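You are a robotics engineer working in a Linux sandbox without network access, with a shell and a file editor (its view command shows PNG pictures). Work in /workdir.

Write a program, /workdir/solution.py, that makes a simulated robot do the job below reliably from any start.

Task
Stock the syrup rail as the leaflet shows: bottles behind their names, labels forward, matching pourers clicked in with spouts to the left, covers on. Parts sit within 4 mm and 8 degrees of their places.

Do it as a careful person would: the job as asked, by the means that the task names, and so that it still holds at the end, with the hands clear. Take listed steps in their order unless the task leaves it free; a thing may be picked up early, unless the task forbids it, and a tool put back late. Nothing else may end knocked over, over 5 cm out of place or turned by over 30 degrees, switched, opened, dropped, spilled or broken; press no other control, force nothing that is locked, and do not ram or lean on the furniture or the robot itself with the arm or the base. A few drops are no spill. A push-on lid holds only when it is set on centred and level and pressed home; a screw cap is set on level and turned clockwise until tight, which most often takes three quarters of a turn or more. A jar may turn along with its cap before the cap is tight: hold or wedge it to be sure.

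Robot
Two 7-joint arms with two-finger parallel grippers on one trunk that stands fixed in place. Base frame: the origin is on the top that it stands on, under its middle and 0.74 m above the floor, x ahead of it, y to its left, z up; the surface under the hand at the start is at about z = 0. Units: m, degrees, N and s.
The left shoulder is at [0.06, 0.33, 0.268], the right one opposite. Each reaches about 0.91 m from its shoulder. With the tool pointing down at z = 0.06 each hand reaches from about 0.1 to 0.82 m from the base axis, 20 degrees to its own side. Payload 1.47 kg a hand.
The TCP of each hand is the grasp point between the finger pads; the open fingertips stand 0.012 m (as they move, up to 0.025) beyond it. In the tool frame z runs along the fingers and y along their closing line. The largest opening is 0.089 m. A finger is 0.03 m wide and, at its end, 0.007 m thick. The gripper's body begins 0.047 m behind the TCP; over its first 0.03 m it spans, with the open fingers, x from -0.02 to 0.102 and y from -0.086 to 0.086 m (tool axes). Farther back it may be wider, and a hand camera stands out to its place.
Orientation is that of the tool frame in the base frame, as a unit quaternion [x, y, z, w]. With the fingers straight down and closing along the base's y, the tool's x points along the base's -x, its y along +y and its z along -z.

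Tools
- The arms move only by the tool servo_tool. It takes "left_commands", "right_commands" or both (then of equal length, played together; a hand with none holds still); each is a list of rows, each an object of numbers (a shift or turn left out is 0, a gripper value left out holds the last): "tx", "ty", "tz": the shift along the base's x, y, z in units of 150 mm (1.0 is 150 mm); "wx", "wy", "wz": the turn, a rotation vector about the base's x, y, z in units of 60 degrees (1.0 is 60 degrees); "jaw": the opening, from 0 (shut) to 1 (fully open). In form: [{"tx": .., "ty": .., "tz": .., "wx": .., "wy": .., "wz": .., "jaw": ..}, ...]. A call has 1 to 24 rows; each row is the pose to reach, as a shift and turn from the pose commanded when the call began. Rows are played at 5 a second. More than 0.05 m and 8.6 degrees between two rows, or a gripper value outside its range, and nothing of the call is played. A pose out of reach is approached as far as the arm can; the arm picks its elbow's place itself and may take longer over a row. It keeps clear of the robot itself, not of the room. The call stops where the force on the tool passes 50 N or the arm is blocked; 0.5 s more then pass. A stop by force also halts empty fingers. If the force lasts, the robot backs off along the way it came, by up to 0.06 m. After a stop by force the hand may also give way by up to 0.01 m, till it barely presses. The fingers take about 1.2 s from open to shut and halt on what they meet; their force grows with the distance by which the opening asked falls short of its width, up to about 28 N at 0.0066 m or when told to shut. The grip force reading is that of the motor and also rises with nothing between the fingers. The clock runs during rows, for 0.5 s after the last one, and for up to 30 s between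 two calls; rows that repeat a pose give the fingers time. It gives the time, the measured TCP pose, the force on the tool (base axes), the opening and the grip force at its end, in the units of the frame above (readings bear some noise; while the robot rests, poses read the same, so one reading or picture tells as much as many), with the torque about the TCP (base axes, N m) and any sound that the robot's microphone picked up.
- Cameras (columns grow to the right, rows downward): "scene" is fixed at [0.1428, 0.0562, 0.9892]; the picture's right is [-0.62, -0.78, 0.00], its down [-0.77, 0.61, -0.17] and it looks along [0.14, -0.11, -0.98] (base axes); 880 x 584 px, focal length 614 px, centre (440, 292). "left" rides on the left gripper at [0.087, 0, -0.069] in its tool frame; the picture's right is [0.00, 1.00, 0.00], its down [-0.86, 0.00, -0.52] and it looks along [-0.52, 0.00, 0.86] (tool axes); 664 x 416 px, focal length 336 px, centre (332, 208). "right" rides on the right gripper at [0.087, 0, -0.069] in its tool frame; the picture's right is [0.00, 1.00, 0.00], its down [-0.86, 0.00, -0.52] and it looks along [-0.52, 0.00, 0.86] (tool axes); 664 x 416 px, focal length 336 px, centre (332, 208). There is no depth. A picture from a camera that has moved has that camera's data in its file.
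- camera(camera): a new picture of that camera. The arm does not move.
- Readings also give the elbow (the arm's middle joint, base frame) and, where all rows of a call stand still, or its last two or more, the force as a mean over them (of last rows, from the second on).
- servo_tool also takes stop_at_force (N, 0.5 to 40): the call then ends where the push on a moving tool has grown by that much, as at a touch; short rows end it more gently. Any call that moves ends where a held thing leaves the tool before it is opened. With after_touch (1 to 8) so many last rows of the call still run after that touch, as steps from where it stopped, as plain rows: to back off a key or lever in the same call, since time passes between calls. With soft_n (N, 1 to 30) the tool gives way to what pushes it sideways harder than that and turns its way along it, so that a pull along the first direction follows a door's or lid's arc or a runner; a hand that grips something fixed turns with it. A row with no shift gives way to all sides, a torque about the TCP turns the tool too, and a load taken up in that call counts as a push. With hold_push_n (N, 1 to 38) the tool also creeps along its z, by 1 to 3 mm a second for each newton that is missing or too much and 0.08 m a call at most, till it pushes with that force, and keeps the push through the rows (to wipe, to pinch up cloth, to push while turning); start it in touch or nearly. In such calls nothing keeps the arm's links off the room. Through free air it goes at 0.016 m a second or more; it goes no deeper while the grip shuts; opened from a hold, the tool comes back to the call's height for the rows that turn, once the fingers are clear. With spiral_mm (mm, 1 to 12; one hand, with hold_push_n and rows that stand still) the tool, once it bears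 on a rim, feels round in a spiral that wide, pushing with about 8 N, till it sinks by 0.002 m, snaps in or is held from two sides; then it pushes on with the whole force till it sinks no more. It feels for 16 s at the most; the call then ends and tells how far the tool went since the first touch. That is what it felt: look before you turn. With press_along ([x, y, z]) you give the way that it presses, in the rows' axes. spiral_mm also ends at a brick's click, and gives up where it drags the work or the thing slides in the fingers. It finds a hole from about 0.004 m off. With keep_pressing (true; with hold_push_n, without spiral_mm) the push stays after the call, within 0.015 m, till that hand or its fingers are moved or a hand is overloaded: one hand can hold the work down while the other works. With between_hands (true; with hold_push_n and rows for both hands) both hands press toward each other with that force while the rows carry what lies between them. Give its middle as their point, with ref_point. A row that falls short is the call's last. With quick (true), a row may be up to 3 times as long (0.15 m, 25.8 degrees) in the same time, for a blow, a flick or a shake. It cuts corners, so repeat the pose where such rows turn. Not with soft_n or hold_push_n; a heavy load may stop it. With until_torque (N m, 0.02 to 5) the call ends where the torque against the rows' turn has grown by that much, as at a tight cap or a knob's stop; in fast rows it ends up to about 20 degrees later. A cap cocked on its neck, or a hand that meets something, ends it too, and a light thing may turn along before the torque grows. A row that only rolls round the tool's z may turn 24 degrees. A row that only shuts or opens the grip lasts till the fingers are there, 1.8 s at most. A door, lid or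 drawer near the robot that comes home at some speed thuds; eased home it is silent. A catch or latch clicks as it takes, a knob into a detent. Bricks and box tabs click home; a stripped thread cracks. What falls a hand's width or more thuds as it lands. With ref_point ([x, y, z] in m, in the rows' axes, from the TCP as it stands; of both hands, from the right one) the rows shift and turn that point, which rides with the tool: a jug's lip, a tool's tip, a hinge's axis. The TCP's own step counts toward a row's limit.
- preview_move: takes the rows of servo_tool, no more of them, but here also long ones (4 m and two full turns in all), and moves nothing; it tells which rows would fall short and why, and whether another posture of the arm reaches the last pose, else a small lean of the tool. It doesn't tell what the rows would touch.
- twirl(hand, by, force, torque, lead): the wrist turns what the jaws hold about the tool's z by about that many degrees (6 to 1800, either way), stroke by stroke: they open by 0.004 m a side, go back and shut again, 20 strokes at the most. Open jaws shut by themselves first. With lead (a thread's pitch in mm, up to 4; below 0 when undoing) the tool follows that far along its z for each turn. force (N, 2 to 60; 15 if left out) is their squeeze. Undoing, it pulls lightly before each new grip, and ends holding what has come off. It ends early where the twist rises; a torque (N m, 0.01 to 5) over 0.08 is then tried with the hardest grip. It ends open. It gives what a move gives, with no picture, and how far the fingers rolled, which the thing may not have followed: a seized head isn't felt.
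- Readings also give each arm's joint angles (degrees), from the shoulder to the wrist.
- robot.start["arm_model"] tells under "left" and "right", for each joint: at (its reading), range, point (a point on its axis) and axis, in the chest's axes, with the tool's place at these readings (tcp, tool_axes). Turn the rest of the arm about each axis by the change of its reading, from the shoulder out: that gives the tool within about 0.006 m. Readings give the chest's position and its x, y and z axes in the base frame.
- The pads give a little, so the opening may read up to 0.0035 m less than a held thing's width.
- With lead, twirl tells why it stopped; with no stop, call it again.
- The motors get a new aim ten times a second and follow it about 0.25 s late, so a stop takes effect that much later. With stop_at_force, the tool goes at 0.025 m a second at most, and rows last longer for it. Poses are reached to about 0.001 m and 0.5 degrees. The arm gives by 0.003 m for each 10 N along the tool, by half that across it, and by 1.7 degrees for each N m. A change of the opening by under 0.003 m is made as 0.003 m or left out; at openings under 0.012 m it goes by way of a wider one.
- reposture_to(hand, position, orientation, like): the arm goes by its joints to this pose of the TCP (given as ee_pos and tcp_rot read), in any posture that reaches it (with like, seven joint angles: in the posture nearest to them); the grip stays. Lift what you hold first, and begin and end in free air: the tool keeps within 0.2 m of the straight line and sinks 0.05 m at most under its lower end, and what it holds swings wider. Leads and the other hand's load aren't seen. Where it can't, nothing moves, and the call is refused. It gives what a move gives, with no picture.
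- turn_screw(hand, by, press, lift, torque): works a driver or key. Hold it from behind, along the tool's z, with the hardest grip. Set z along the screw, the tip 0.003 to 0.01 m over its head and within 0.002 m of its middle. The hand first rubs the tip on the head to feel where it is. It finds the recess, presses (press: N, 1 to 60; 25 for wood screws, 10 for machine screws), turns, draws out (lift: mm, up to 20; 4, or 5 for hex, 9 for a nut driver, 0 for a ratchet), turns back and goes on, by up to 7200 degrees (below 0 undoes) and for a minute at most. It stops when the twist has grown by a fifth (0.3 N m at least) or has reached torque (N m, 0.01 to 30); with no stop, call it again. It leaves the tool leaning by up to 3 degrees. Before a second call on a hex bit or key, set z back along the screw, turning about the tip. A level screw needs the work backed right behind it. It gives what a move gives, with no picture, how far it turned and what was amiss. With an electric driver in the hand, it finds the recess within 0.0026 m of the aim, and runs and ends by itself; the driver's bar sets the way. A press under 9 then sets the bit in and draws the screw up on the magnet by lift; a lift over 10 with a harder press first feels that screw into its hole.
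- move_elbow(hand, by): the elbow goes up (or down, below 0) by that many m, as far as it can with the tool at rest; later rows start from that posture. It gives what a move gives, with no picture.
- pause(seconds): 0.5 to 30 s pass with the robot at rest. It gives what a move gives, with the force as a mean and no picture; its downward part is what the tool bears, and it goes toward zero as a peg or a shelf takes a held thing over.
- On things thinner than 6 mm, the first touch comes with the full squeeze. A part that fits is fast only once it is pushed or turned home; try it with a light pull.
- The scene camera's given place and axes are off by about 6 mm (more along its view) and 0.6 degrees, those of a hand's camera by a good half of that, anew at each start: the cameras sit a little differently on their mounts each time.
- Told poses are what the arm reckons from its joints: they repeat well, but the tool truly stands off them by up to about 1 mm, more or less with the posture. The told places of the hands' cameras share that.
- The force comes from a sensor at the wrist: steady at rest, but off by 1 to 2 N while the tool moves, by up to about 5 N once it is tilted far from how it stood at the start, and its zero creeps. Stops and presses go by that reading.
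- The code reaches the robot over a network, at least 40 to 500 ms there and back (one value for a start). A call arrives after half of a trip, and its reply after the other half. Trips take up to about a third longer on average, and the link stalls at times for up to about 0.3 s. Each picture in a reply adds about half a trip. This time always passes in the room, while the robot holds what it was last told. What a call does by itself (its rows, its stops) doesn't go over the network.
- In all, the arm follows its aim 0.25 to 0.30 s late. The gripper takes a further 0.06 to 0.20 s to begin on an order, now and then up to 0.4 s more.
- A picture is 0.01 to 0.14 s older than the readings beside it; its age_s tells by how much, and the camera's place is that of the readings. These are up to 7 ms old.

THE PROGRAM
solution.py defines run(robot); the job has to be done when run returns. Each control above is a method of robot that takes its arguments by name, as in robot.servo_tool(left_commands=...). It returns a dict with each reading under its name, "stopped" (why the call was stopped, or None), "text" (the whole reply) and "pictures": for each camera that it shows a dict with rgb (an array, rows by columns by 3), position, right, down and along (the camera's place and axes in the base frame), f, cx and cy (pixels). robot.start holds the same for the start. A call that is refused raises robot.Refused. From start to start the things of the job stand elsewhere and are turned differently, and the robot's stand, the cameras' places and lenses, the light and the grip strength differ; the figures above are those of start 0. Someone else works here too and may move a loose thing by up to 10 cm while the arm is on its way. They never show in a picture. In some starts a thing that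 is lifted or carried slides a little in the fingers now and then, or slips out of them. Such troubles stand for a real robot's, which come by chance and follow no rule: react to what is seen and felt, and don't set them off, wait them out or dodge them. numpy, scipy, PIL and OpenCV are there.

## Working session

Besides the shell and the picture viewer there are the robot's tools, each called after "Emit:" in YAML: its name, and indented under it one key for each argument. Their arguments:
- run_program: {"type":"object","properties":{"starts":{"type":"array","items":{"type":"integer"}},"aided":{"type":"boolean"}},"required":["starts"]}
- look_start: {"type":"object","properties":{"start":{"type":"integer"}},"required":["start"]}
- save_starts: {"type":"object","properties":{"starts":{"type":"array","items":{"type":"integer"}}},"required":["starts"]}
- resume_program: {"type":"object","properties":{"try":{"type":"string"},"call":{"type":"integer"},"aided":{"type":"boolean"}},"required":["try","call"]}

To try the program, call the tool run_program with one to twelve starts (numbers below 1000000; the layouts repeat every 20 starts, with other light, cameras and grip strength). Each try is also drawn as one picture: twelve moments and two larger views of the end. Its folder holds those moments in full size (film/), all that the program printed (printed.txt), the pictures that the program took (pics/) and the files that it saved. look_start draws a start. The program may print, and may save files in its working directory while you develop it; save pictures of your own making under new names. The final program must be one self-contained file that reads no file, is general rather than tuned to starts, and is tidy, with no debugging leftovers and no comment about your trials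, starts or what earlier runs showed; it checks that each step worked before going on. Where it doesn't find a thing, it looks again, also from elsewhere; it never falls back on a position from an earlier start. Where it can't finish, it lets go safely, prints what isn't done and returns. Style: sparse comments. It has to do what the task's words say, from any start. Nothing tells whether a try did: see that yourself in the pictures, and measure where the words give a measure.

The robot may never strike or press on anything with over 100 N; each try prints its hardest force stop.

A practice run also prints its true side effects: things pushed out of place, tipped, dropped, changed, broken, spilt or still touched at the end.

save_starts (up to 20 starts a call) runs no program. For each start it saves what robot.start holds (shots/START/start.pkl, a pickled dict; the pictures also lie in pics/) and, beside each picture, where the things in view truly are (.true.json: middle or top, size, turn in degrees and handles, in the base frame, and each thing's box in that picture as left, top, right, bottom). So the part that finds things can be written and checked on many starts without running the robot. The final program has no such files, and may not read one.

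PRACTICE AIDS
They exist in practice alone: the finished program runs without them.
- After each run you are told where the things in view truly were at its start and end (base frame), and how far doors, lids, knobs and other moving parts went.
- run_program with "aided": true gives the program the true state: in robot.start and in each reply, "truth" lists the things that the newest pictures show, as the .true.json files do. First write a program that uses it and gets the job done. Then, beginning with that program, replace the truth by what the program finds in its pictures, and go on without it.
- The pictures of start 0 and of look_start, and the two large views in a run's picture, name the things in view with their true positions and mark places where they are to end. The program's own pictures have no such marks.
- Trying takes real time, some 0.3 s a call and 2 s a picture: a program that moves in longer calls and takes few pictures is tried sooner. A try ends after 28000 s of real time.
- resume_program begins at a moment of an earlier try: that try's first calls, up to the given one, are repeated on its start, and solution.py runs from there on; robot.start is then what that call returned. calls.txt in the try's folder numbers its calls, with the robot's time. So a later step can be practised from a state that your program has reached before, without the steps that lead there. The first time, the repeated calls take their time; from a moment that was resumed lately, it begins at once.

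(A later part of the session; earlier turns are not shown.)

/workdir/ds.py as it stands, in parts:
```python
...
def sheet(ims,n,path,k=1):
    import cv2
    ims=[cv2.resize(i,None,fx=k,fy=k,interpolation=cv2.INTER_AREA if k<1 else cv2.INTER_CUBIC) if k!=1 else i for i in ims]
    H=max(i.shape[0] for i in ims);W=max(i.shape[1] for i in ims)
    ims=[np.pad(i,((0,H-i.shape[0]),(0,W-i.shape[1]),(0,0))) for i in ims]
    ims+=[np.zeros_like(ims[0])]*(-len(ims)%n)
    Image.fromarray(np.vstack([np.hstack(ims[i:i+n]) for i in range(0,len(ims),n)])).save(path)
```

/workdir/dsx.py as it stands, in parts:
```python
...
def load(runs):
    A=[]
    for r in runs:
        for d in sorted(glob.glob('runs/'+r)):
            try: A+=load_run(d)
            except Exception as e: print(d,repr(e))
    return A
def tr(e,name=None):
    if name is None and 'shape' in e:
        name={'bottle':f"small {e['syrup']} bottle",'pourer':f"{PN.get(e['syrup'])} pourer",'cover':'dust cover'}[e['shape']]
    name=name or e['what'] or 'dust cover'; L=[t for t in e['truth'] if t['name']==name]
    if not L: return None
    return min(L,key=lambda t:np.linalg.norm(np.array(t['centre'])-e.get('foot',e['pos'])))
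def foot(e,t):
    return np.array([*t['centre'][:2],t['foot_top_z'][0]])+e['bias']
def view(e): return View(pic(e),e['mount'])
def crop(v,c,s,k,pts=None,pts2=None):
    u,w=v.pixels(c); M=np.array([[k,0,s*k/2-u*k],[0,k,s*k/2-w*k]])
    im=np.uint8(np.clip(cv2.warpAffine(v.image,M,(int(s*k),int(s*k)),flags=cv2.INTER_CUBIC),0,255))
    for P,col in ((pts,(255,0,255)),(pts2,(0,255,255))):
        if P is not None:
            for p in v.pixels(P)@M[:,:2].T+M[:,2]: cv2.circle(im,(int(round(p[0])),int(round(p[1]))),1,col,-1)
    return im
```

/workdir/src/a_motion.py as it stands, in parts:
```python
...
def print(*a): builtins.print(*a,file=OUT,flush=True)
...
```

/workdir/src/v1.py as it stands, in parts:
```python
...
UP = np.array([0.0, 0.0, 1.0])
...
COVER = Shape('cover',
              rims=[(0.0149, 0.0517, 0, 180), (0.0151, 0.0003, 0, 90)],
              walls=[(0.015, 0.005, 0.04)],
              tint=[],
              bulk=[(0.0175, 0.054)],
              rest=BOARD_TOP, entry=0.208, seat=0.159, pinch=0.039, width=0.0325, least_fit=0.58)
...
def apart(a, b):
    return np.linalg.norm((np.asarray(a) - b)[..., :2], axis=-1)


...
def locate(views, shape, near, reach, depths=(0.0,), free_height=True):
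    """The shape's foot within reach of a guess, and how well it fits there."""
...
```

```bash
cd /workdir && cat ds.py; ls runs; cat runs/015_start4/log.txt | head -230
```

```text
import pickle,glob,numpy as np
from PIL import Image
np.set_printoptions(suppress=True,precision=3,linewidth=200)
def load_run(d):
    D=pickle.load(open(d+'/log.pkl','rb'))
    F=[f for f in sorted(glob.glob(d+'/pics/*.png'),key=lambda f:int(f.split('/')[-1].split('_')[0])) if not f.split('/')[-1].startswith('000')]
    assert len(F)==len(D['log']),(len(F),len(D['log']))
    for f,e in zip(F,D['log']): e['file']=f; e['run']=d; e['mount']=D['mount'].get(e['side'],np.zeros(6)); e['bias']=D['bias'].get(e['side'],np.zeros(3))
    return D['log']
def pic(e): return dict(e['pic'],rgb=np.array(Image.open(e['file']).convert('RGB')))
def sheet(ims,n,path,k=1):
    import cv2
    ims=[cv2.resize(i,None,fx=k,fy=k,interpolation=cv2.INTER_AREA if k<1 else cv2.INTER_CUBIC) if k!=1 else i for i in ims]
    H=max(i.shape[0] for i in ims);W=max(i.shape[1] for i in ims)
    ims=[np.pad(i,((0,H-i.shape[0]),(0,W-i.shape[1]),(0,0))) for i in ims]
    ims+=[np.zeros_like(ims[0])]*(-len(ims)%n)
    Image.fromarray(np.vstack([np.hstack(ims[i:i+n]) for i in range(0,len(ims),n)])).save(path)
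002_start1
003_start0
004_start0
005_start3
006_start3
007_start13
008_start3
008_start8
009_start1
009_start2
009_start8
010_start1
011_start11
011_start20
011_start25
011_start28
011_start43
011_start9
012_start1
012_start8
013_start0
013_start1
013_start13
013_start4
014_start3
014_start8
015_start3
015_start4
015_start8
015_start9
rail [ 0.404 -0.107  0.062] 0.4061093851206336 0.9634905967942015
calib [-2.98   4.065  1.058] [ 0.036 -0.026  0.096] bias [-0.334  1.017  0.   ] turn 0.33 [0.96, 0.97, 1.01, 0.97] 29.6
  survey ['honey 0.71 e1', 'grenadine 0.69 e1', 'mint 0.71 e1', 'violet 0.73 e1']
  survey ['honey 0.79 e1', 'grenadine 0.87 e1', 'mint 0.85 e1', 'violet 0.83 e2']
  survey [' 0.91 e1', ' 0.89 e1', ' 0.82 e2', ' 0.78 e2']
== bottle honey 29.6
  survey ['honey 0.81 e0', 'grenadine 0.89 e1', 'violet 0.64 e1']
    observe  #6 c24 h-113 l0 fit 0.81 [ 253.446 -146.179   12.15 ] err [ 0.8 -0.2  0.1] tilt 0
    observe  #7 c27 h-89 l0 fit 0.78 [ 253.532 -146.073   11.991] err [ 0.9 -0.1 -0. ] tilt 0
    label by -40.7 true -40.0 err -0.7
    choose [  0.254  -0.146   0.178 -35.67    0.      0.   ] wish -36 room 32 []
    around   #8 c31 h-36 l0 fit 0.81 [ 252.742 -145.847   11.991] err [ 0.1  0.1 -0. ] tilt 0
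    choose [  0.399   0.001   0.204 -76.343   0.      0.   ] wish -76 room 72 []
    route [array([ 0.336, -0.093])] 0.20400000000000001
    held     #9 c39 h-76 l0 fit 0.64 [399.308   1.31   77.701] err [0.6 0.3 0.7] tilt 0
    slide est [-0.804  0.184  0.001] true [-0.671 -0.509 -0.7  ] tilt 0
    target [ 0.692 -0.181] 0.82 shift [ 0.449 -0.476]
    down True -0.4 -2.4 0.0267
    observe  #10 c46 h-125 l0 fit 0.60 [399.912   0.631  19.455] err [ 1.2 -0.4 -0.5] tilt 0
    observe  #11 c49 h-195 l0 fit 0.63 [399.506   0.05   20.103] err [ 0.8 -1.   0.1] tilt 0
    label by -0.2 true 0.0 err -0.2
== bottle grenadine 71.4
  survey ['grenadine 0.82 e1']
    observe  #13 c55 h-115 l0 fit 0.76 [ 261.719 -229.182   12.   ] err [ 1.1 -0.2  0. ] tilt 0
    observe  #14 c58 h-159 l0 fit 0.74 [ 261.484 -229.811   12.198] err [ 0.8 -0.8  0.2] tilt 0
    label by 24.3 true 25.0 err -0.7
    choose [  0.261  -0.23    0.178 -72.071   0.      0.   ] wish -72 room 60 []
    around   #15 c62 h-72 l0 fit 0.77 [ 261.611 -228.91    12.196] err [0.9 0.1 0.2] tilt 0
    choose [  0.399  -0.069   0.204 -47.743   0.      0.   ] wish -48 room 23 []
    route [] 0.20400000000000001
    held     #16 c69 h-48 l0 fit 0.65 [399.218 -67.593  76.402] err [-0.4  0.4  0.4] tilt 0
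    slide est [-0.964  0.241  0.002] true [-0.374  0.31  -0.4  ] tilt 0
    target [-0.044  0.094] 0.8 shift [ 0.204 -1.297]
    down True 0.0 -2.0 0.0265
    observe  #17 c76 h-125 l0 fit 0.59 [400.939 -69.929  19.649] err [ 0.3  0.1 -0.4] tilt 0
    observe  #18 c79 h-200 l0 fit 0.57 [400.52  -70.524  20.369] err [-0.1 -0.5  0.4] tilt 0
    label by -0.2 true 0.0 err -0.2
== bottle mint 109.2
  survey ['mint 0.84 e0', 'violet 0.85 e1']
    observe  #20 c85 h-102 l0 fit 0.75 [261.384  20.786  11.948] err [ 0.7 -0.2 -0.1] tilt 0
    observe  #21 c88 h-119 l0 fit 0.81 [261.443  20.802  12.059] err [ 0.8 -0.2  0.1] tilt 0
    label by -15.7 true -15.0 err -0.7
    choose [  0.261   0.021   0.178 -47.656   0.      0.   ] wish -48 room 33 []
    around   #22 c92 h-48 l0 fit 0.80 [260.82   21.263  12.061] err [0.2 0.2 0.1] tilt 0
    choose [  0.4    -0.139   0.204 -63.329   0.      0.   ] wish -63 room 27 []
    route [array([ 0.31 , -0.009]), array([ 0.34 , -0.139])] 0.20400000000000001
    held     #23 c101 h-63 l0 fit 0.70 [ 399.136 -137.954   76.402] err [ 0.5  1.  -0.6] tilt 0
    slide est [-0.142  0.404  0.002] true [ 0.567 -0.478  0.6  ] tilt 0
    target [ 0.235 -0.278] 0.7 shift [ 0.965 -1.307]
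    down True -0.2 -1.8 0.0267
    observe  #24 c108 h-125 l0 fit 0.60 [ 399.888 -139.072   19.474] err [ 1.2 -0.1 -0.5] tilt 0
    observe  #25 c111 h-205 l0 fit 0.62 [ 399.423 -139.76    20.23 ] err [ 0.8 -0.8  0.2] tilt 0
    label by 0.8 true 1.0 err -0.2
== bottle violet 149.2
  survey ['violet 0.82 e0']
    observe  #27 c117 h-109 l0 fit 0.77 [251.42  -62.414  11.976] err [ 0.8 -0.4 -0. ] tilt 0
    observe  #28 c120 h28 l0 fit 0.83 [250.752 -62.58   12.492] err [ 0.1 -0.6  0.5] tilt 0
    label by 51.3 true 50.0 err 1.3
    choose [  0.251  -0.063   0.178 -86.574   0.      0.   ] wish -87 room 83 []
    around   #29 c124 h-87 l0 fit 0.74 [251.406 -62.304  12.488] err [ 0.7 -0.3  0.5] tilt 0
    choose [  0.4    -0.209   0.204 -35.246   0.      0.   ] wish -35 room 20 []
    route [array([ 0.346, -0.205])] 0.20400000000000001
    held     #30 c132 h-35 l0 fit 0.72 [ 400.642 -207.603   76.101] err [-0.   0.4  0.1] tilt 0
    slide est [-0.832  0.651  0.001] true [-0.593  0.354 -0.1  ] tilt 0
    target [-0.586  0.088] 0.54 shift [-0.962 -1.291]
    down True 0.0 -2.1 0.0272
    observe  #31 c139 h-125 l0 fit 0.59 [ 400.134 -209.637   20.033] err [0.5 0.3 0. ] tilt 0
    observe  #32 c142 h-205 l0 fit 0.71 [ 399.683 -210.124   20.432] err [ 0.  -0.1  0.4] tilt 0
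    label by -1.7 true -1.0 err -0.7
== pourer honey 192.9
  survey ['honey 0.80 e0', 'grenadine 0.89 e0', 'mint 0.92 e0', 'violet 0.91 e1']
    observe  #34 c148 h-78 l0 fit 0.93 [373.86  131.064  16.01 ] err [0.2 0.  0. ] tilt 0
    observe  #35 c151 h8 l0 fit 0.93 [373.721 130.894  16.908] err [ 0.1 -0.1  0.9] tilt 0
    spout by -68.2 true -70.0 err 1.8
    choose [ 0.374  0.131  0.117 -4.169  0.     0.   ] wish -4 room 27 []
    around   #36 c155 h-4 l0 fit 0.83 [374.262 130.787  16.904] err [ 0.6 -0.2  0.9] tilt 0
    choose [  0.4     0.      0.218 -72.415   0.      0.   ] wish -72 room 39 []
    route None 0.27
    held     #37 c163 h-72 l0 fit 0.60 [399.984  -0.054 182.999] err [ 0.3 -1.1  1. ] tilt 0
    slide est [ 0.741  0.284 -0.001] true [-0.375  0.304 -1.   ] tilt 0
    target [-0.144  0.827] 0.68 shift [-0.622  0.931]
    down True 2.6 0.5 0.0267
    observe  #38 c170 h-125 l0 fit 0.94 [399.202   0.835 140.37 ] err [ 0.5 -1.2  1.4] tilt 0
    observe  #39 c173 h-195 l0 fit 0.90 [399.317   1.244 139.275] err [ 0.7 -0.8  0.3] tilt 0
    spout by -1.6 true -2.0 err 0.4
    label2 by -0.2 true 0.0 err -0.2
    choose [  0.399   0.001   0.239 -89.672   0.      0.   ] wish -90 room 11 []
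    around   #40 c177 h-90 l0 fit 0.82 [399.58    1.685 139.277] err [ 0.9 -0.3  0.3] tilt 0
    press 4 16.4 [ 0.334 -0.302 -1.499] snap
    observe  #41 c189 h-125 l0 fit 0.93 [399.031   0.993 139.258] err [ 0.4 -1.   1.3] tilt 0
    observe  #42 c192 h-195 l0 fit 0.90 [398.916   1.123 138.712] err [ 0.3 -0.9  0.7] tilt 0
    spout by -3.5 true -3.0 err -0.5
    label2 by -0.2 true 0.0 err -0.2
== pourer grenadine 258.9
  survey ['grenadine 0.92 e0', 'mint 0.92 e0', 'violet 0.88 e0']
    observe  #44 c198 h-83 l0 fit 0.93 [316.024 130.914  15.967] err [ 0.4 -0.1 -0. ] tilt 0
    observe  #45 c201 h2 l0 fit 0.95 [315.872 130.705  16.927] err [ 0.2 -0.3  0.9] tilt 0
    spout by 159.7 true 160.0 err -0.3
    choose [   0.316    0.131    0.117 -138.599    0.       0.   ] wish -124 room 12 []
    around   #46 c205 h-139 l0 fit 0.83 [315.877 130.105  16.924] err [ 0.2 -0.9  0.9] tilt 0
    choose [ 0.401 -0.071  0.218 31.055  0.     0.   ] wish 21 room 13 []
    route None 0.27
    held     #47 c214 h31 l0 fit 0.53 [401.238 -68.012 183.099] err [ 0.6 -0.   1.1] tilt 0
    slide est [ 1.     0.313 -0.664] true [ 1.107  0.649 -1.1  ] tilt 0
    target [-0.555  0.149] 0.65 shift [-0.783 -2.049]
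    down True 1.3 0.8 0.0267
    observe  #48 c221 h-125 l0 fit 0.88 [400.129 -70.9   139.875] err [ 0.5 -0.9  0.9] tilt 0
    observe  #49 c224 h-200 l0 fit 0.85 [399.95  -70.908 139.775] err [ 0.3 -0.9  0.8] tilt 0
    spout by -17.7 true -18.0 err 0.3
    label2 by -0.2 true -1.0 err 0.8
    choose [   0.4     -0.071    0.24  -109.704    0.       0.   ] wish -110 room 11 []
    around   #50 c228 h-110 l0 fit 0.84 [400.188 -70.673 139.775] err [ 0.5 -0.7  0.8] tilt 0
    observe  #51 c235 h-125 l0 fit 0.87 [399.862 -70.388 140.257] err [ 0.2 -0.4  1.3] tilt 0
    observe  #52 c238 h-200 l0 fit 0.86 [399.706 -70.254 139.868] err [ 0.  -0.3  0.9] tilt 0
    spout by 1.2 true 1.0 err 0.2
    label2 by -1.2 true -1.0 err -0.2
    choose [  0.4    -0.07    0.24  -89.672   0.      0.   ] wish -90 room 11 []
    around   #53 c242 h-90 l0 fit 0.83 [400.081 -70.235 139.867] err [ 0.4 -0.3  0.9] tilt 0
    press 9 30.1 [ 0.47  -0.303 -2.097] snap
    observe  #54 c259 h-125 l0 fit 0.87 [400.356 -70.63  138.771] err [ 0.7 -0.6  0.8] tilt 0
    observe  #55 c262 h-200 l0 fit 0.86 [400.124 -70.644 138.605] err [ 0.5 -0.7  0.6] tilt 0
    spout by 1.4 true 1.0 err 0.4
    label2 by -0.7 true -1.0 err 0.3
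== pourer mint 359.3
  survey ['mint 0.85 e0', 'violet 0.89 e1']
    observe  #57 c268 h-73 l0 fit 0.92 [431.869 130.995  16.103] err [ 0.2 -0.   0.1] tilt 0
    observe  #58 c271 h12 l0 fit 0.95 [431.716 130.819  16.825] err [ 0.  -0.2  0.8] tilt 0
    spout by 59.6 true 60.0 err -0.4
    choose [  0.432   0.131   0.117 -70.952   0.      0.   ] wish -71 room 31 []
    around   #59 c275 h-71 l0 fit 0.88 [432.196 130.824  16.822] err [ 0.5 -0.2  0.8] tilt 0
    choose [  0.399  -0.14    0.218 -36.383   0.      0.   ] wish -11 room 14 []
    route None 0.27
SETBACK the pourer slipped out of the fingers
      ! 283 servo_tool ['heard: thud']
    observe  #61 c287 h-125 l0 fit 0.41 [ 397.07  -143.104  134.718] err [ 74.4  71.9 122.7] tilt 0
    observe  #62 c290 h-205 l0 fit 0.39 [ 396.021 -138.707  131.866] err [ 73.4  76.3 119.9] tilt 0
  survey ['violet 0.88 e1']
  survey ['violet 0.79 e1']
  survey ['mint 0.63 e5', 'violet 0.92 e2']
    observe  #66 c304 h-213 l0 fit 0.96 [ 324.055 -216.162   11.231] err [ 1.4 -1.2 -0.8] tilt 0
    observe  #67 c310 h-24 l0 fit 0.96 [ 323.552 -215.376   13.339] err [ 0.9 -0.4  1.3] tilt 0
    spout by 45.1 true 45.0 err 0.1
    choose [   0.324   -0.215    0.113 -141.75     0.       0.   ] wish -82 room 7 []
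    around   #68 c316 h-142 l0 fit 0.89 [ 323.018 -216.207   13.336] err [ 0.4 -1.2  1.3] tilt 0
    choose [  0.399  -0.14    0.218 -96.608   0.      0.   ] wish -97 room 38 []
    route None 0.27
    held     #69 c324 h-97 l0 fit 0.57 [ 399.089 -140.052  182.699] err [ 0.4 -1.1  1.7] tilt 1
    slide est [-0.103  0.18  -0.001] true [-1.116 -0.363 -1.7  ] tilt 1
    target [0.02  0.775] 0.66 shift [0.354 1.067]
    down True 2.7 0.8 0.0267
    observe  #70 c331 h-125 l0 fit 0.91 [ 399.566 -139.108  140.347] err [ 0.9 -1.1  1.3] tilt 0
    observe  #71 c334 h-205 l0 fit 0.83 [ 399.556 -138.923  139.785] err [ 0.9 -0.9  0.8] tilt 0
    spout by -0.4 true 0.0 err -0.4
    label2 by -0.2 true 1.0 err -1.2
    choose [  0.4    -0.139   0.24  -89.672   0.      0.   ] wish -90 room 12 []
    around   #72 c338 h-90 l0 fit 0.82 [ 399.846 -138.809  139.784] err [ 1.2 -0.8  0.8] tilt 0
    press 5 15.1 [ 0.101 -0.102 -1.7  ] snap
    observe  #73 c351 h-125 l0 fit 0.89 [ 399.494 -139.037  139.165] err [ 0.8 -1.1  1.2] tilt 0
    observe  #74 c354 h-205 l0 fit 0.83 [ 399.315 -139.03   138.878] err [ 0.6 -1.   0.9] tilt 0
    spout by -0.9 true -1.0 err 0.1
    label2 by 0.8 true 1.0 err -0.2
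== pourer violet 497.4
  survey ['violet 0.90 e0']
    observe  #76 c360 h-90 l0 fit 0.93 [258.229 130.764  16.018] err [ 0.6 -0.3  0. ] tilt 0
    observe  #77 c363 h-5 l0 fit 0.96 [258.066 130.46   17.278] err [ 0.4 -0.6  1.3] tilt 0
    spout by -130.1 true -130.0 err -0.1
    choose [ 0.258  0.13   0.117 13.514  0.     0.   ] wish 14 room 107 []
    around   #78 c367 h14 l0 fit 0.85 [258.441 131.056  17.274] err [0.8 0.  1.3] tilt 0
    choose [   0.4     -0.21     0.218 -116.561    0.       0.   ] wish -117 room 30 []
    route None 0.27
    held     #79 c375 h-117 l0 fit 0.57 [ 399.26  -210.094  182.399] err [ 0.6 -1.1  0.4] tilt 0
    slide est [-0.1    0.335 -0.001] true [-0.828 -0.693 -0.4  ] tilt 0
    target [0.566 0.286] 0.72 shift [0.989 0.255]
    down True 2.4 0.7 0.0267
    observe  #80 c382 h-125 l2 fit 0.89 [ 399.997 -210.017  140.425] err [ 0.3 -1.   1.4] tilt 0
    observe  #81 c385 h-205 l0 fit 0.85 [ 400.028 -209.797  139.708] err [ 0.4 -0.8  0.7] tilt 0
    spout by 0.1 true 0.0 err 0.1
    label2 by -2.2 true -1.0 err -1.2
    choose [  0.4    -0.21    0.24  -89.672   0.      0.   ] wish -90 room 11 []
    around   #82 c389 h-90 l0 fit 0.83 [ 400.399 -209.352  139.709] err [ 0.7 -0.4  0.7] tilt 0
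    press 8 22.1 [ 0.103 -0.269 -1.498] snap
    observe  #83 c405 h-125 l2 fit 0.88 [ 399.941 -210.115  138.98 ] err [ 0.3 -1.1  1. ] tilt 0
    observe  #84 c408 h-205 l0 fit 0.84 [ 399.989 -209.929  138.403] err [ 0.3 -0.9  0.4] tilt 0
    spout by 0.3 true 0.0 err 0.3
    label2 by -1.2 true -1.0 err -0.2
== cover honey 569.9
  survey [' 0.89 e1', ' 0.81 e1']
    observe  #86 c414 h-61 l6 fit 0.94 [ 392.274 -300.057   12.68 ] err [ 0.6 -0.1  0.7] tilt 0
    observe  #87 c417 h-62 l6 fit 0.93 [ 392.185 -300.049   12.717] err [ 0.5 -0.1  0.7] tilt 0
    choose [  0.392  -0.3     0.097 -52.2     6.      0.   ] wish -62 room 14 []
    around   #88 c421 h-52 l6 fit 0.87 [ 392.448 -299.903   12.711] err [0.8 0.1 0.7] tilt 0
    choose [  0.399   0.001   0.274 -34.139   6.      0.   ] wish -34 room 25 []
    route None 0.27
    held     #89 c428 h-34 l6 fit 0.83 [399.459   2.412 234.467] err [-0.2  0.4  0.5] tilt 0
    slide est [-0.141  0.79   0.001] true [ 0.253  0.579 -0.466] tilt 0
    target [-0.255  0.449] 0.91 shift [-0.797 -0.84 ]
    down True 0.5 0.8 0.032
    observe  #90 c435 h-125 l0 fit 0.80 [394.577  -5.617 167.519] err [-4.1 -6.6  8.5] tilt 0
    observe  #91 c438 h-195 l0 fit 0.42 [395.867  -1.497 165.382] err [-2.8 -2.5  6.4] tilt 0
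SETBACK the cover does not sit in its place
  survey []
  survey [' 0.89 e0', ' 0.86 e1', ' 0.85 e1']
    observe  #95 c451 h-13 l0 fit 0.91 [ 321.826 -299.933   12.679] err [0.2 0.  0.7] tilt 0
    observe  #96 c454 h-107 l0 fit 0.90 [ 322.534 -300.528   13.118] err [ 0.9 -0.5  1.1] tilt 0
    choose [  0.323  -0.301   0.097 -67.395   0.      0.   ] wish -67 room 19 []
    around   #97 c458 h-67 l0 fit 0.86 [ 322.461 -300.355   13.115] err [ 0.8 -0.4  1.1] tilt 0
    choose [  0.399   0.001   0.274 -44.139   0.      0.   ] wish -44 room 3 []
    route None 0.27
    held     #98 c465 h-44 l0 fit 0.54 [398.616   0.887 234.401] err [ 1.  -0.1  1.4] tilt 0
    slide est [0.687 0.256 0.001] true [-0.085 -0.313 -1.4  ] tilt 0
    target [-0.112 -0.785] 0.67 shift [ 0.188 -0.549]
    down True 55.1 0.0 0.032
    held     #99 c469 h-44 l0 fit 0.53 [398.987   0.882 235.099] err [ 0.3 -0.1  1.1] tilt 0
    slide est [ 0.743  0.297 -0.001] true [ 0.419  0.172 -1.1  ] tilt 0
    target [ 0.034 -0.759] 0.69 shift [-0.036 -0.518]
    down True 54.9 0.5 0.032
    held     #100 c473 h-44 l0 fit 0.56 [399.687   0.035 234.999] err [ 1. -1.  1.] tilt 0
    slide est [ 0.854  0.616 -0.002] true [-0.562  0.617 -1.   ] tilt 0
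    target [ 0.173 -0.732] 0.66 shift [-0.598  0.356]
    down True 54.9 0.5 0.032
      ! 476 servo_tool ['the left tool went since the first touch: [-0.0029, -0.0012, -0.0018]']
SETBACK the cover did not go into its place
    route None 0.27
  survey []
  survey [' 0.88 e0', ' 0.86 e1', ' 0.85 e1']
    observe  #104 c496 h-13 l0 fit 0.91 [ 321.572 -299.684   12.585] err [-0.1  0.3  0.6] tilt 0
    observe  #105 c499 h-107 l0 fit 0.89 [ 321.572 -300.08    12.161] err [-0.1 -0.1  0.2] tilt 0
    choose [  0.322  -0.3     0.096 -67.455   0.      0.   ] wish -67 room 20 []
    around   #106 c503 h-67 l0 fit 0.86 [ 321.656 -299.853   12.157] err [-0.   0.1  0.2] tilt 0
    choose [  0.399   0.001   0.274 -44.139   0.      0.   ] wish -44 room 3 []
```

```bash
cd /workdir && cat > t.py <<'E'
from dsx import *
A=load(['015*'])
ims=[]
for e in A:
    if e['tag']=='observe' and e.get('shape')=='cover':
        t=tr(e)
        if t and t['foot_top_z'][0]>0.15:
            v=view(e); f=foot(e,t)
            ims.append(crop(v,f+0.02*UP,110,3))
            print(e['run'],e['file'][-14:],f,e['pose'])
for e in A:
    if e['tag']=='observe' and e.get('shape')=='pourer' and len(ims)<16:
        t=tr(e)
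        if t and t['foot_top_z'][0]>0.13:
            v=view(e); f=foot(e,t)
            ims.append(crop(v,f+0.04*UP,110,3))
sheet(ims,4,'v/a.png')
E
python3 t.py
```

```text
runs/015_start3 s/492_left.png [ 0.352 -0.001  0.159] [   0.34    -0.017    0.253 -124.829    0.       0.   ]
runs/015_start3 s/495_left.png [ 0.352 -0.001  0.159] [   0.329   -0.001    0.261 -199.829    0.       0.   ]
runs/015_start4 s/482_left.png [0.399 0.001 0.159] [   0.388   -0.015    0.253 -124.672    0.       0.   ]
runs/015_start4 s/485_left.png [0.399 0.001 0.159] [   0.375   -0.001    0.262 -194.672    0.       0.   ]
runs/015_start8 s/479_left.png [ 0.351 -0.001  0.159] [   0.339   -0.016    0.253 -124.829    0.       0.   ]
runs/015_start8 s/482_left.png [ 0.351 -0.001  0.159] [   0.328    0.001    0.261 -199.829    0.       0.   ]
runs/015_start9 s/533_left.png [ 0.35  -0.     0.159] [   0.338   -0.016    0.253 -125.276    0.       0.   ]
runs/015_start9 s/536_left.png [ 0.35  -0.     0.159] [   0.326   -0.001    0.263 -200.276    0.       0.   ]
```

View /workdir/v/a.png

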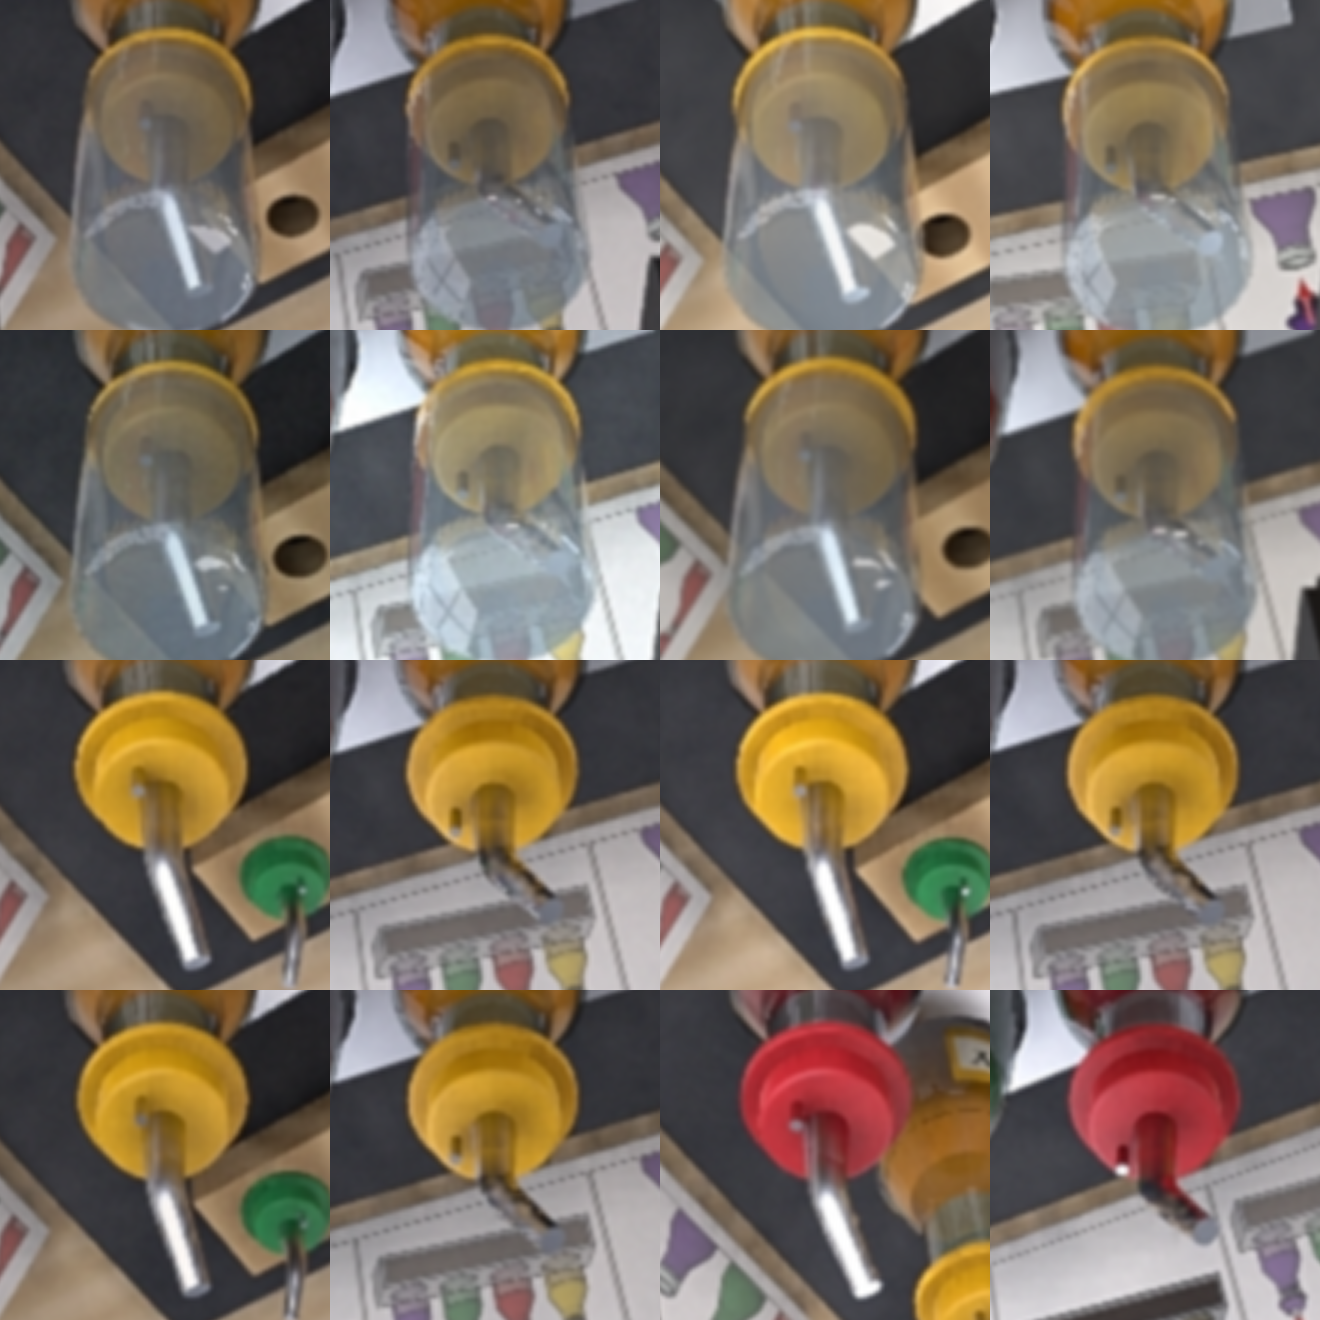

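```bash
cd /workdir && cat > t.py <<'E'
from dsx import *
A=load(['015*','014*','013*'])
P=[];N=[]
for e in A:
    if e['tag']=='observe' and e.get('shape')=='cover':
        t=tr(e)
        if t and t['foot_top_z'][0]>0.15: P.append((view(e),foot(e,t)))
    if e['tag']=='observe' and e.get('shape')=='pourer':
        t=tr(e)
        if t and 0.136<t['foot_top_z'][0]<0.14: N.append((view(e),foot(e,t)+0.021*UP))
N=N[::2]
print(len(P),len(N))
for name,S in dict(a=COVER._replace(rims=[(0.0159,0.0517,30,90),(0.015,0.0517,90,180)],walls=[(0.0155,0.015,0.05)]),
                   b=COVER._replace(rims=[(0.0153,0.0517,30,180)],walls=[(0.0157,0.015,0.05)]),
                   c=COVER._replace(rims=[(0.0153,0.0517,30,180),(0.016,0.0003,0,45)],walls=[(0.0157,0.015,0.05)])).items():
    r=[locate([v],S,f,0.002,free_height=False) for v,f in P]
    print(name,np.array([x[1] for x in r]),np.array([apart(x[0],f)*1e3 for x,(v,f) in zip(r,P)]))
    print(np.sort([locate([v],S,f,0.002,free_height=False)[1] for v,f in N])[::-1][:10])
E
python3 t.py; head -5 runs/015_start4/calls.txt; grep -n -E "^ *(27[6-9]|28[0-4])\b" runs/015_start4/calls.txt | cut -c1-400; grep -n -B6 -A8 "left the tool" runs/015_start9/log.txt | cut -c1-220
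```

```text
runs/013_start0 FileNotFoundError(2, 'No such file or directory')
runs/013_start1 FileNotFoundError(2, 'No such file or directory')
runs/013_start13 FileNotFoundError(2, 'No such file or directory')
runs/013_start4 FileNotFoundError(2, 'No such file or directory')
8 51
a [0.772 0.643 0.747 0.652 0.722 0.608 0.704 0.584] [0.538 0.681 0.822 0.917 0.814 0.836 0.736 1.345]
[0.241 0.24  0.239 0.239 0.237 0.236 0.233 0.231 0.217 0.217]
b [0.747 0.644 0.759 0.654 0.72  0.622 0.723 0.593] [1.372 0.9   0.98  1.003 0.388 1.386 0.23  1.094]
[0.267 0.267 0.264 0.247 0.233 0.23  0.228 0.228 0.227 0.226]
c [0.767 0.712 0.785 0.703 0.765 0.664 0.744 0.661] [1.76  1.14  1.196 1.008 0.167 1.452 0.734 1.108]
[0.351 0.347 0.344 0.335 0.328 0.319 0.317 0.317 0.316 0.312]
1 1.7 s servo_tool
2 5.8 s servo_tool
3 7.2 s servo_tool
4 10.4 s servo_tool
5 11.3 s move_elbow
276:276 379.7 s servo_tool
277:277 380.8 s servo_tool
278:278 381.0 s preview_move
279:279 383.7 s servo_tool
280:280 387.0 s servo_tool
281:281 389.6 s servo_tool
282:282 389.8 s camera
283:283 391.3 s servo_tool
284:284 392.2 s servo_tool
9-    observe  #7 c27 h-90 l0 fit 0.78 [ 202.19  -147.268   11.461] err [-0.4  0.2 -0.5] tilt 0
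10-    label by -40.8 true -40.0 err -0.8
11-    choose [  0.202  -0.147   0.177 -40.675   0.      0.   ] wish -41 room 33 []
12-    around   #8 c31 h-41 l0 fit 0.82 [ 202.597 -147.78    12.173] err [-0.  -0.4  0.2] tilt 0
13-    choose [  0.35   -0.      0.204 -81.451   0.      0.   ] wish -81 room 72 []
14-    route [array([ 0.296, -0.084])] 0.20400000000000001
15:      ! 36 servo_tool ['stopped in row 7 (left hand): the held thing left the tool; the commanded pose is now the measured one']
16:SETBACK stopped in row 7 (left hand): the held thing left the tool; the commanded pose is now the measured one
17-    observe  #10 c43 h-125 l0 fit 0.22 [354.784  10.736  25.119] err [ 69.2 104.2  13.1] tilt 0
18-  survey ['honey 0.88 e0', 'grenadine 0.76 e0', 'mint 0.74 e1', 'violet 0.76 e1']
19-    observe  #12 c49 h-23 l0 fit 0.74 [285.448 -93.701  12.25 ] err [-0.2 -0.3  0.3] tilt 0
20-    observe  #13 c52 h-74 l0 fit 0.83 [285.043 -93.525  11.762] err [-0.6 -0.1 -0.2] tilt 0
21-    label by -60.3 true -60.0 err -0.3
22-    choose [  0.285  -0.094   0.178 -25.228   0.      0.   ] wish -25 room 53 []
23-    around   #14 c56 h-25 l0 fit 0.66 [285.4   -93.748  11.769] err [-0.2 -0.3 -0.2] tilt 0
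24-    choose [  0.35   -0.      0.204 -85.504   0.      0.   ] wish -86 room 72 []
```

```bash
cd /workdir && ls runs/015_start4 runs/015_start4/film; cat > t.py <<'E'
from dsx import *
A=load(['015_start4'])
for e in A[58:67]:
    print(e['file'],e['side'],e['tag'],e['pose'])
    for t in e['truth']:
        if t['name']=='green pourer': print('   ',{k:v for k,v in t.items() if k not in ('box',)})
E
python3 t.py; cat slips.py; grep -h "slide est" runs/01[345]*/log.txt | awk '{print}' | sed 's/.*true//' | head -70
```

```text
runs/015_start4:
calls.txt
film
film.png
log.pkl
log.txt
pics
printed.txt
solution.py

runs/015_start4/film:
00_0s.png
01_40s.png
02_75s.png
03_113s.png
04_162s.png
05_227s.png
06_353s.png
07_484s.png
08_609s.png
09_709s.png
10_792s.png
11_850s.png
runs/015_start4/pics/314_left.png left around [  0.432   0.131   0.052 -70.952   0.      0.   ]
    {'name': 'green pourer', 'centre': [0.432, 0.13, 0.051], 'size': [0.035, 0.035, 0.07], 'yaw': -150.0, 'tilt': 0, 'foot_top_z': [0.016, 0.086]}
runs/015_start4/pics/321_scene.png scene  [  0.399  -0.14    0.27  -36.383   0.      0.   ]
    {'name': 'green pourer', 'centre': [0.401, -0.138, 0.252], 'size': [0.035, 0.035, 0.07], 'yaw': -111.0, 'tilt': 16, 'foot_top_z': [0.213, 0.291]}
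runs/015_start4/pics/326_left.png left observe [   0.388   -0.156    0.248 -124.672    0.       0.   ]
    {'name': 'green pourer', 'centre': [0.323, -0.216, 0.047], 'size': [0.035, 0.035, 0.07], 'yaw': -135.0, 'tilt': 0, 'foot_top_z': [0.012, 0.082]}
runs/015_start4/pics/329_left.png left observe [   0.379   -0.135    0.245 -204.672    0.       0.   ]
    {'name': 'green pourer', 'centre': [0.323, -0.216, 0.047], 'size': [0.035, 0.035, 0.07], 'yaw': -135.0, 'tilt': 0, 'foot_top_z': [0.012, 0.082]}
runs/015_start4/pics/332_left.png left survey [  0.44    0.102   0.31  -73.184   0.      0.   ]
    {'name': 'green pourer', 'centre': [0.323, -0.216, 0.047], 'size': [0.035, 0.035, 0.07], 'yaw': -135.0, 'tilt': 0, 'foot_top_z': [0.012, 0.082]}
runs/015_start4/pics/335_left.png left survey [ 0.46   0.142  0.31  21.816  0.     0.   ]
    {'name': 'green pourer', 'centre': [0.323, -0.216, 0.047], 'size': [0.035, 0.035, 0.07], 'yaw': -135.0, 'tilt': 0, 'foot_top_z': [0.012, 0.082]}
runs/015_start4/pics/339_left.png left survey [  0.423   0.16    0.31  106.816   0.      0.   ]
    {'name': 'green pourer', 'centre': [0.323, -0.216, 0.047], 'size': [0.035, 0.035, 0.07], 'yaw': -135.0, 'tilt': 0, 'foot_top_z': [0.012, 0.082]}
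runs/015_start4/pics/344_left.png left observe [   0.326   -0.211    0.126 -213.184    0.       0.   ]
    {'name': 'green pourer', 'centre': [0.323, -0.216, 0.047], 'size': [0.035, 0.035, 0.07], 'yaw': -135.0, 'tilt': 0, 'foot_top_z': [0.012, 0.082]}
runs/015_start4/pics/351_left.png left observe [  0.324  -0.216   0.121 -24.197   0.      0.   ]
    {'name': 'green pourer', 'centre': [0.323, -0.216, 0.047], 'size': [0.035, 0.035, 0.07], 'yaw': -135.0, 'tilt': 0, 'foot_top_z': [0.012, 0.082]}
import sys,re,glob,numpy as np
for d in sys.argv[1:]:
    print('==',d); ref=None
    for l in open(d+'/log.txt'):
        if re.search('SHORT|STOPPED|MOVED|LOST|leant|elbows|heard: (?!snap)',l): print(l.rstrip()[:260])
        if l.startswith('   press'): print(l.rstrip()[:16], l[l.index('['):].rstrip()[-95:])
        m=re.match(r'\s*([\d.]+) (\w+)\s+(.{9}) w ([\d.]+) F (\S+) rel \[(.*?)\] ryaw (\S+) tilt (\S+)',l)
        if not m: continue
        v=np.r_[[float(x) for x in m[6].split()],float(m[7]),float(m[8])]
        if m[2]=='grip': ref=v
        elif m[2] in('lift','via','up','above') and ref is not None:
            dv=v-ref; dv[3]=(dv[3]+180)%360-180
            if np.abs(dv[:3]).max()>1.7 or np.abs(dv[3:]).max()>=2: print('  slip',m[1],m[2],m[3],'w',m[4],np.round(dv,1))
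            ref=v
 [-0.552  0.731 -0.5  ] tilt 0
 [ 0.964 -0.239 -0.6  ] tilt 0
 [-0.094  0.395 -0.7  ] tilt 0
 [ 0.971 -0.761 -0.7  ] tilt 1
 [-0.273 -0.154  0.9  ] tilt 0
 [ 0.633 -0.102  0.4  ] tilt 0
 [ 0.304 -0.352 -0.7  ] tilt 0
 [-0.642 -0.043 -0.5  ] tilt 0
 [-0.685  0.408 -0.8  ] tilt 0
 [ 0.293 -0.524 -0.8  ] tilt 0
 [ 0.241  0.322 -0.1  ] tilt 0
 [ 0.183  0.106 -0.3  ] tilt 0
 [ 0.79   0.228 -1.   ] tilt 0
 [ 0.632  0.5   -0.6  ] tilt 0
 [ 0.949 -0.047 -1.   ] tilt 0
 [ 0.421  0.244 -1.4  ] tilt 0
 [ 0.984  0.285 -1.2  ] tilt 0
 [ 0.692  0.407 -1.3  ] tilt 0
 [-0.671 -0.509 -0.7  ] tilt 0
 [-0.374  0.31  -0.4  ] tilt 0
 [ 0.567 -0.478  0.6  ] tilt 0
 [-0.593  0.354 -0.1  ] tilt 0
 [-0.375  0.304 -1.   ] tilt 0
 [ 1.107  0.649 -1.1  ] tilt 0
 [-1.116 -0.363 -1.7  ] tilt 1
 [-0.828 -0.693 -0.4  ] tilt 0
 [ 0.253  0.579 -0.466] tilt 0
 [-0.085 -0.313 -1.4  ] tilt 0
 [ 0.419  0.172 -1.1  ] tilt 0
 [-0.562  0.617 -1.   ] tilt 0
 [-0.445  0.526 -0.6  ] tilt 0
 [ 0.321 -0.403  0.2  ] tilt 0
 [-0.381  0.169  0.5  ] tilt 0
 [ 0.047  0.177 -1.   ] tilt 0
 [ 0.192  0.458 -0.7  ] tilt 0
 [ 0.41   0.808 -0.6  ] tilt 0
 [ 0.305 -0.722 -0.6  ] tilt 0
 [ 0.475 -0.383 -0.9  ] tilt 0
 [ 1.338 -0.325 -0.5  ] tilt 0
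 [ 0.98  0.09 -0.8 ] tilt 0
 [ 0.65   0.511 -2.7  ] tilt 0
 [ 0.831 -0.182 -1.7  ] tilt 0
 [-1.093  0.713 -5.6  ] tilt 0
 [-0.125  0.494 -2.   ] tilt 0
 [ 0.035  0.589 -0.631] tilt 0
 [ 0.689  0.109 -1.3  ] tilt 0
 [ 0.092  0.224 -1.   ] tilt 0
 [ 0.807  0.128 -0.6  ] tilt 0
 [ 0.785  0.044 -1.5  ] tilt 0
 [ 1.438  0.513 -0.7  ] tilt 0
 [ 1.027  0.634 -1.2  ] tilt 0
 [ 0.501 -0.212 -2.6  ] tilt 0
 [ 0.981  0.029 -2.9  ] tilt 0
 [ 0.448  0.634 -2.4  ] tilt 0
 [ 0.74 -0.43  0.3 ] tilt 0
 [-0.409 -0.707 -0.7  ] tilt 0
 [1.219 0.286 0.5  ] tilt 0
 [ 0.852 -0.179 -1.3  ] tilt 0
 [ 1.683 -0.693  0.2  ] tilt 0
 [-1.698  0.085  0.7  ] tilt 0
 [-0.214 -1.183  0.4  ] tilt 0
 [ 1.419  0.195 -0.1  ] tilt 0
 [ 0.238 -1.126 -0.608] tilt 0
 [ 0.611 -0.73  -0.   ] tilt 0
 [ 0.313 -0.465  0.2  ] tilt 0
 [ 0.246 -0.66   0.1  ] tilt 0
 [ 0.138 -1.169 -0.4  ] tilt 0
 [ 0.243 -0.595  0.6  ] tilt 0
 [ 0.403 -0.868 -0.1  ] tilt 0
 [ 0.078 -0.779 -1.   ] tilt 0
```

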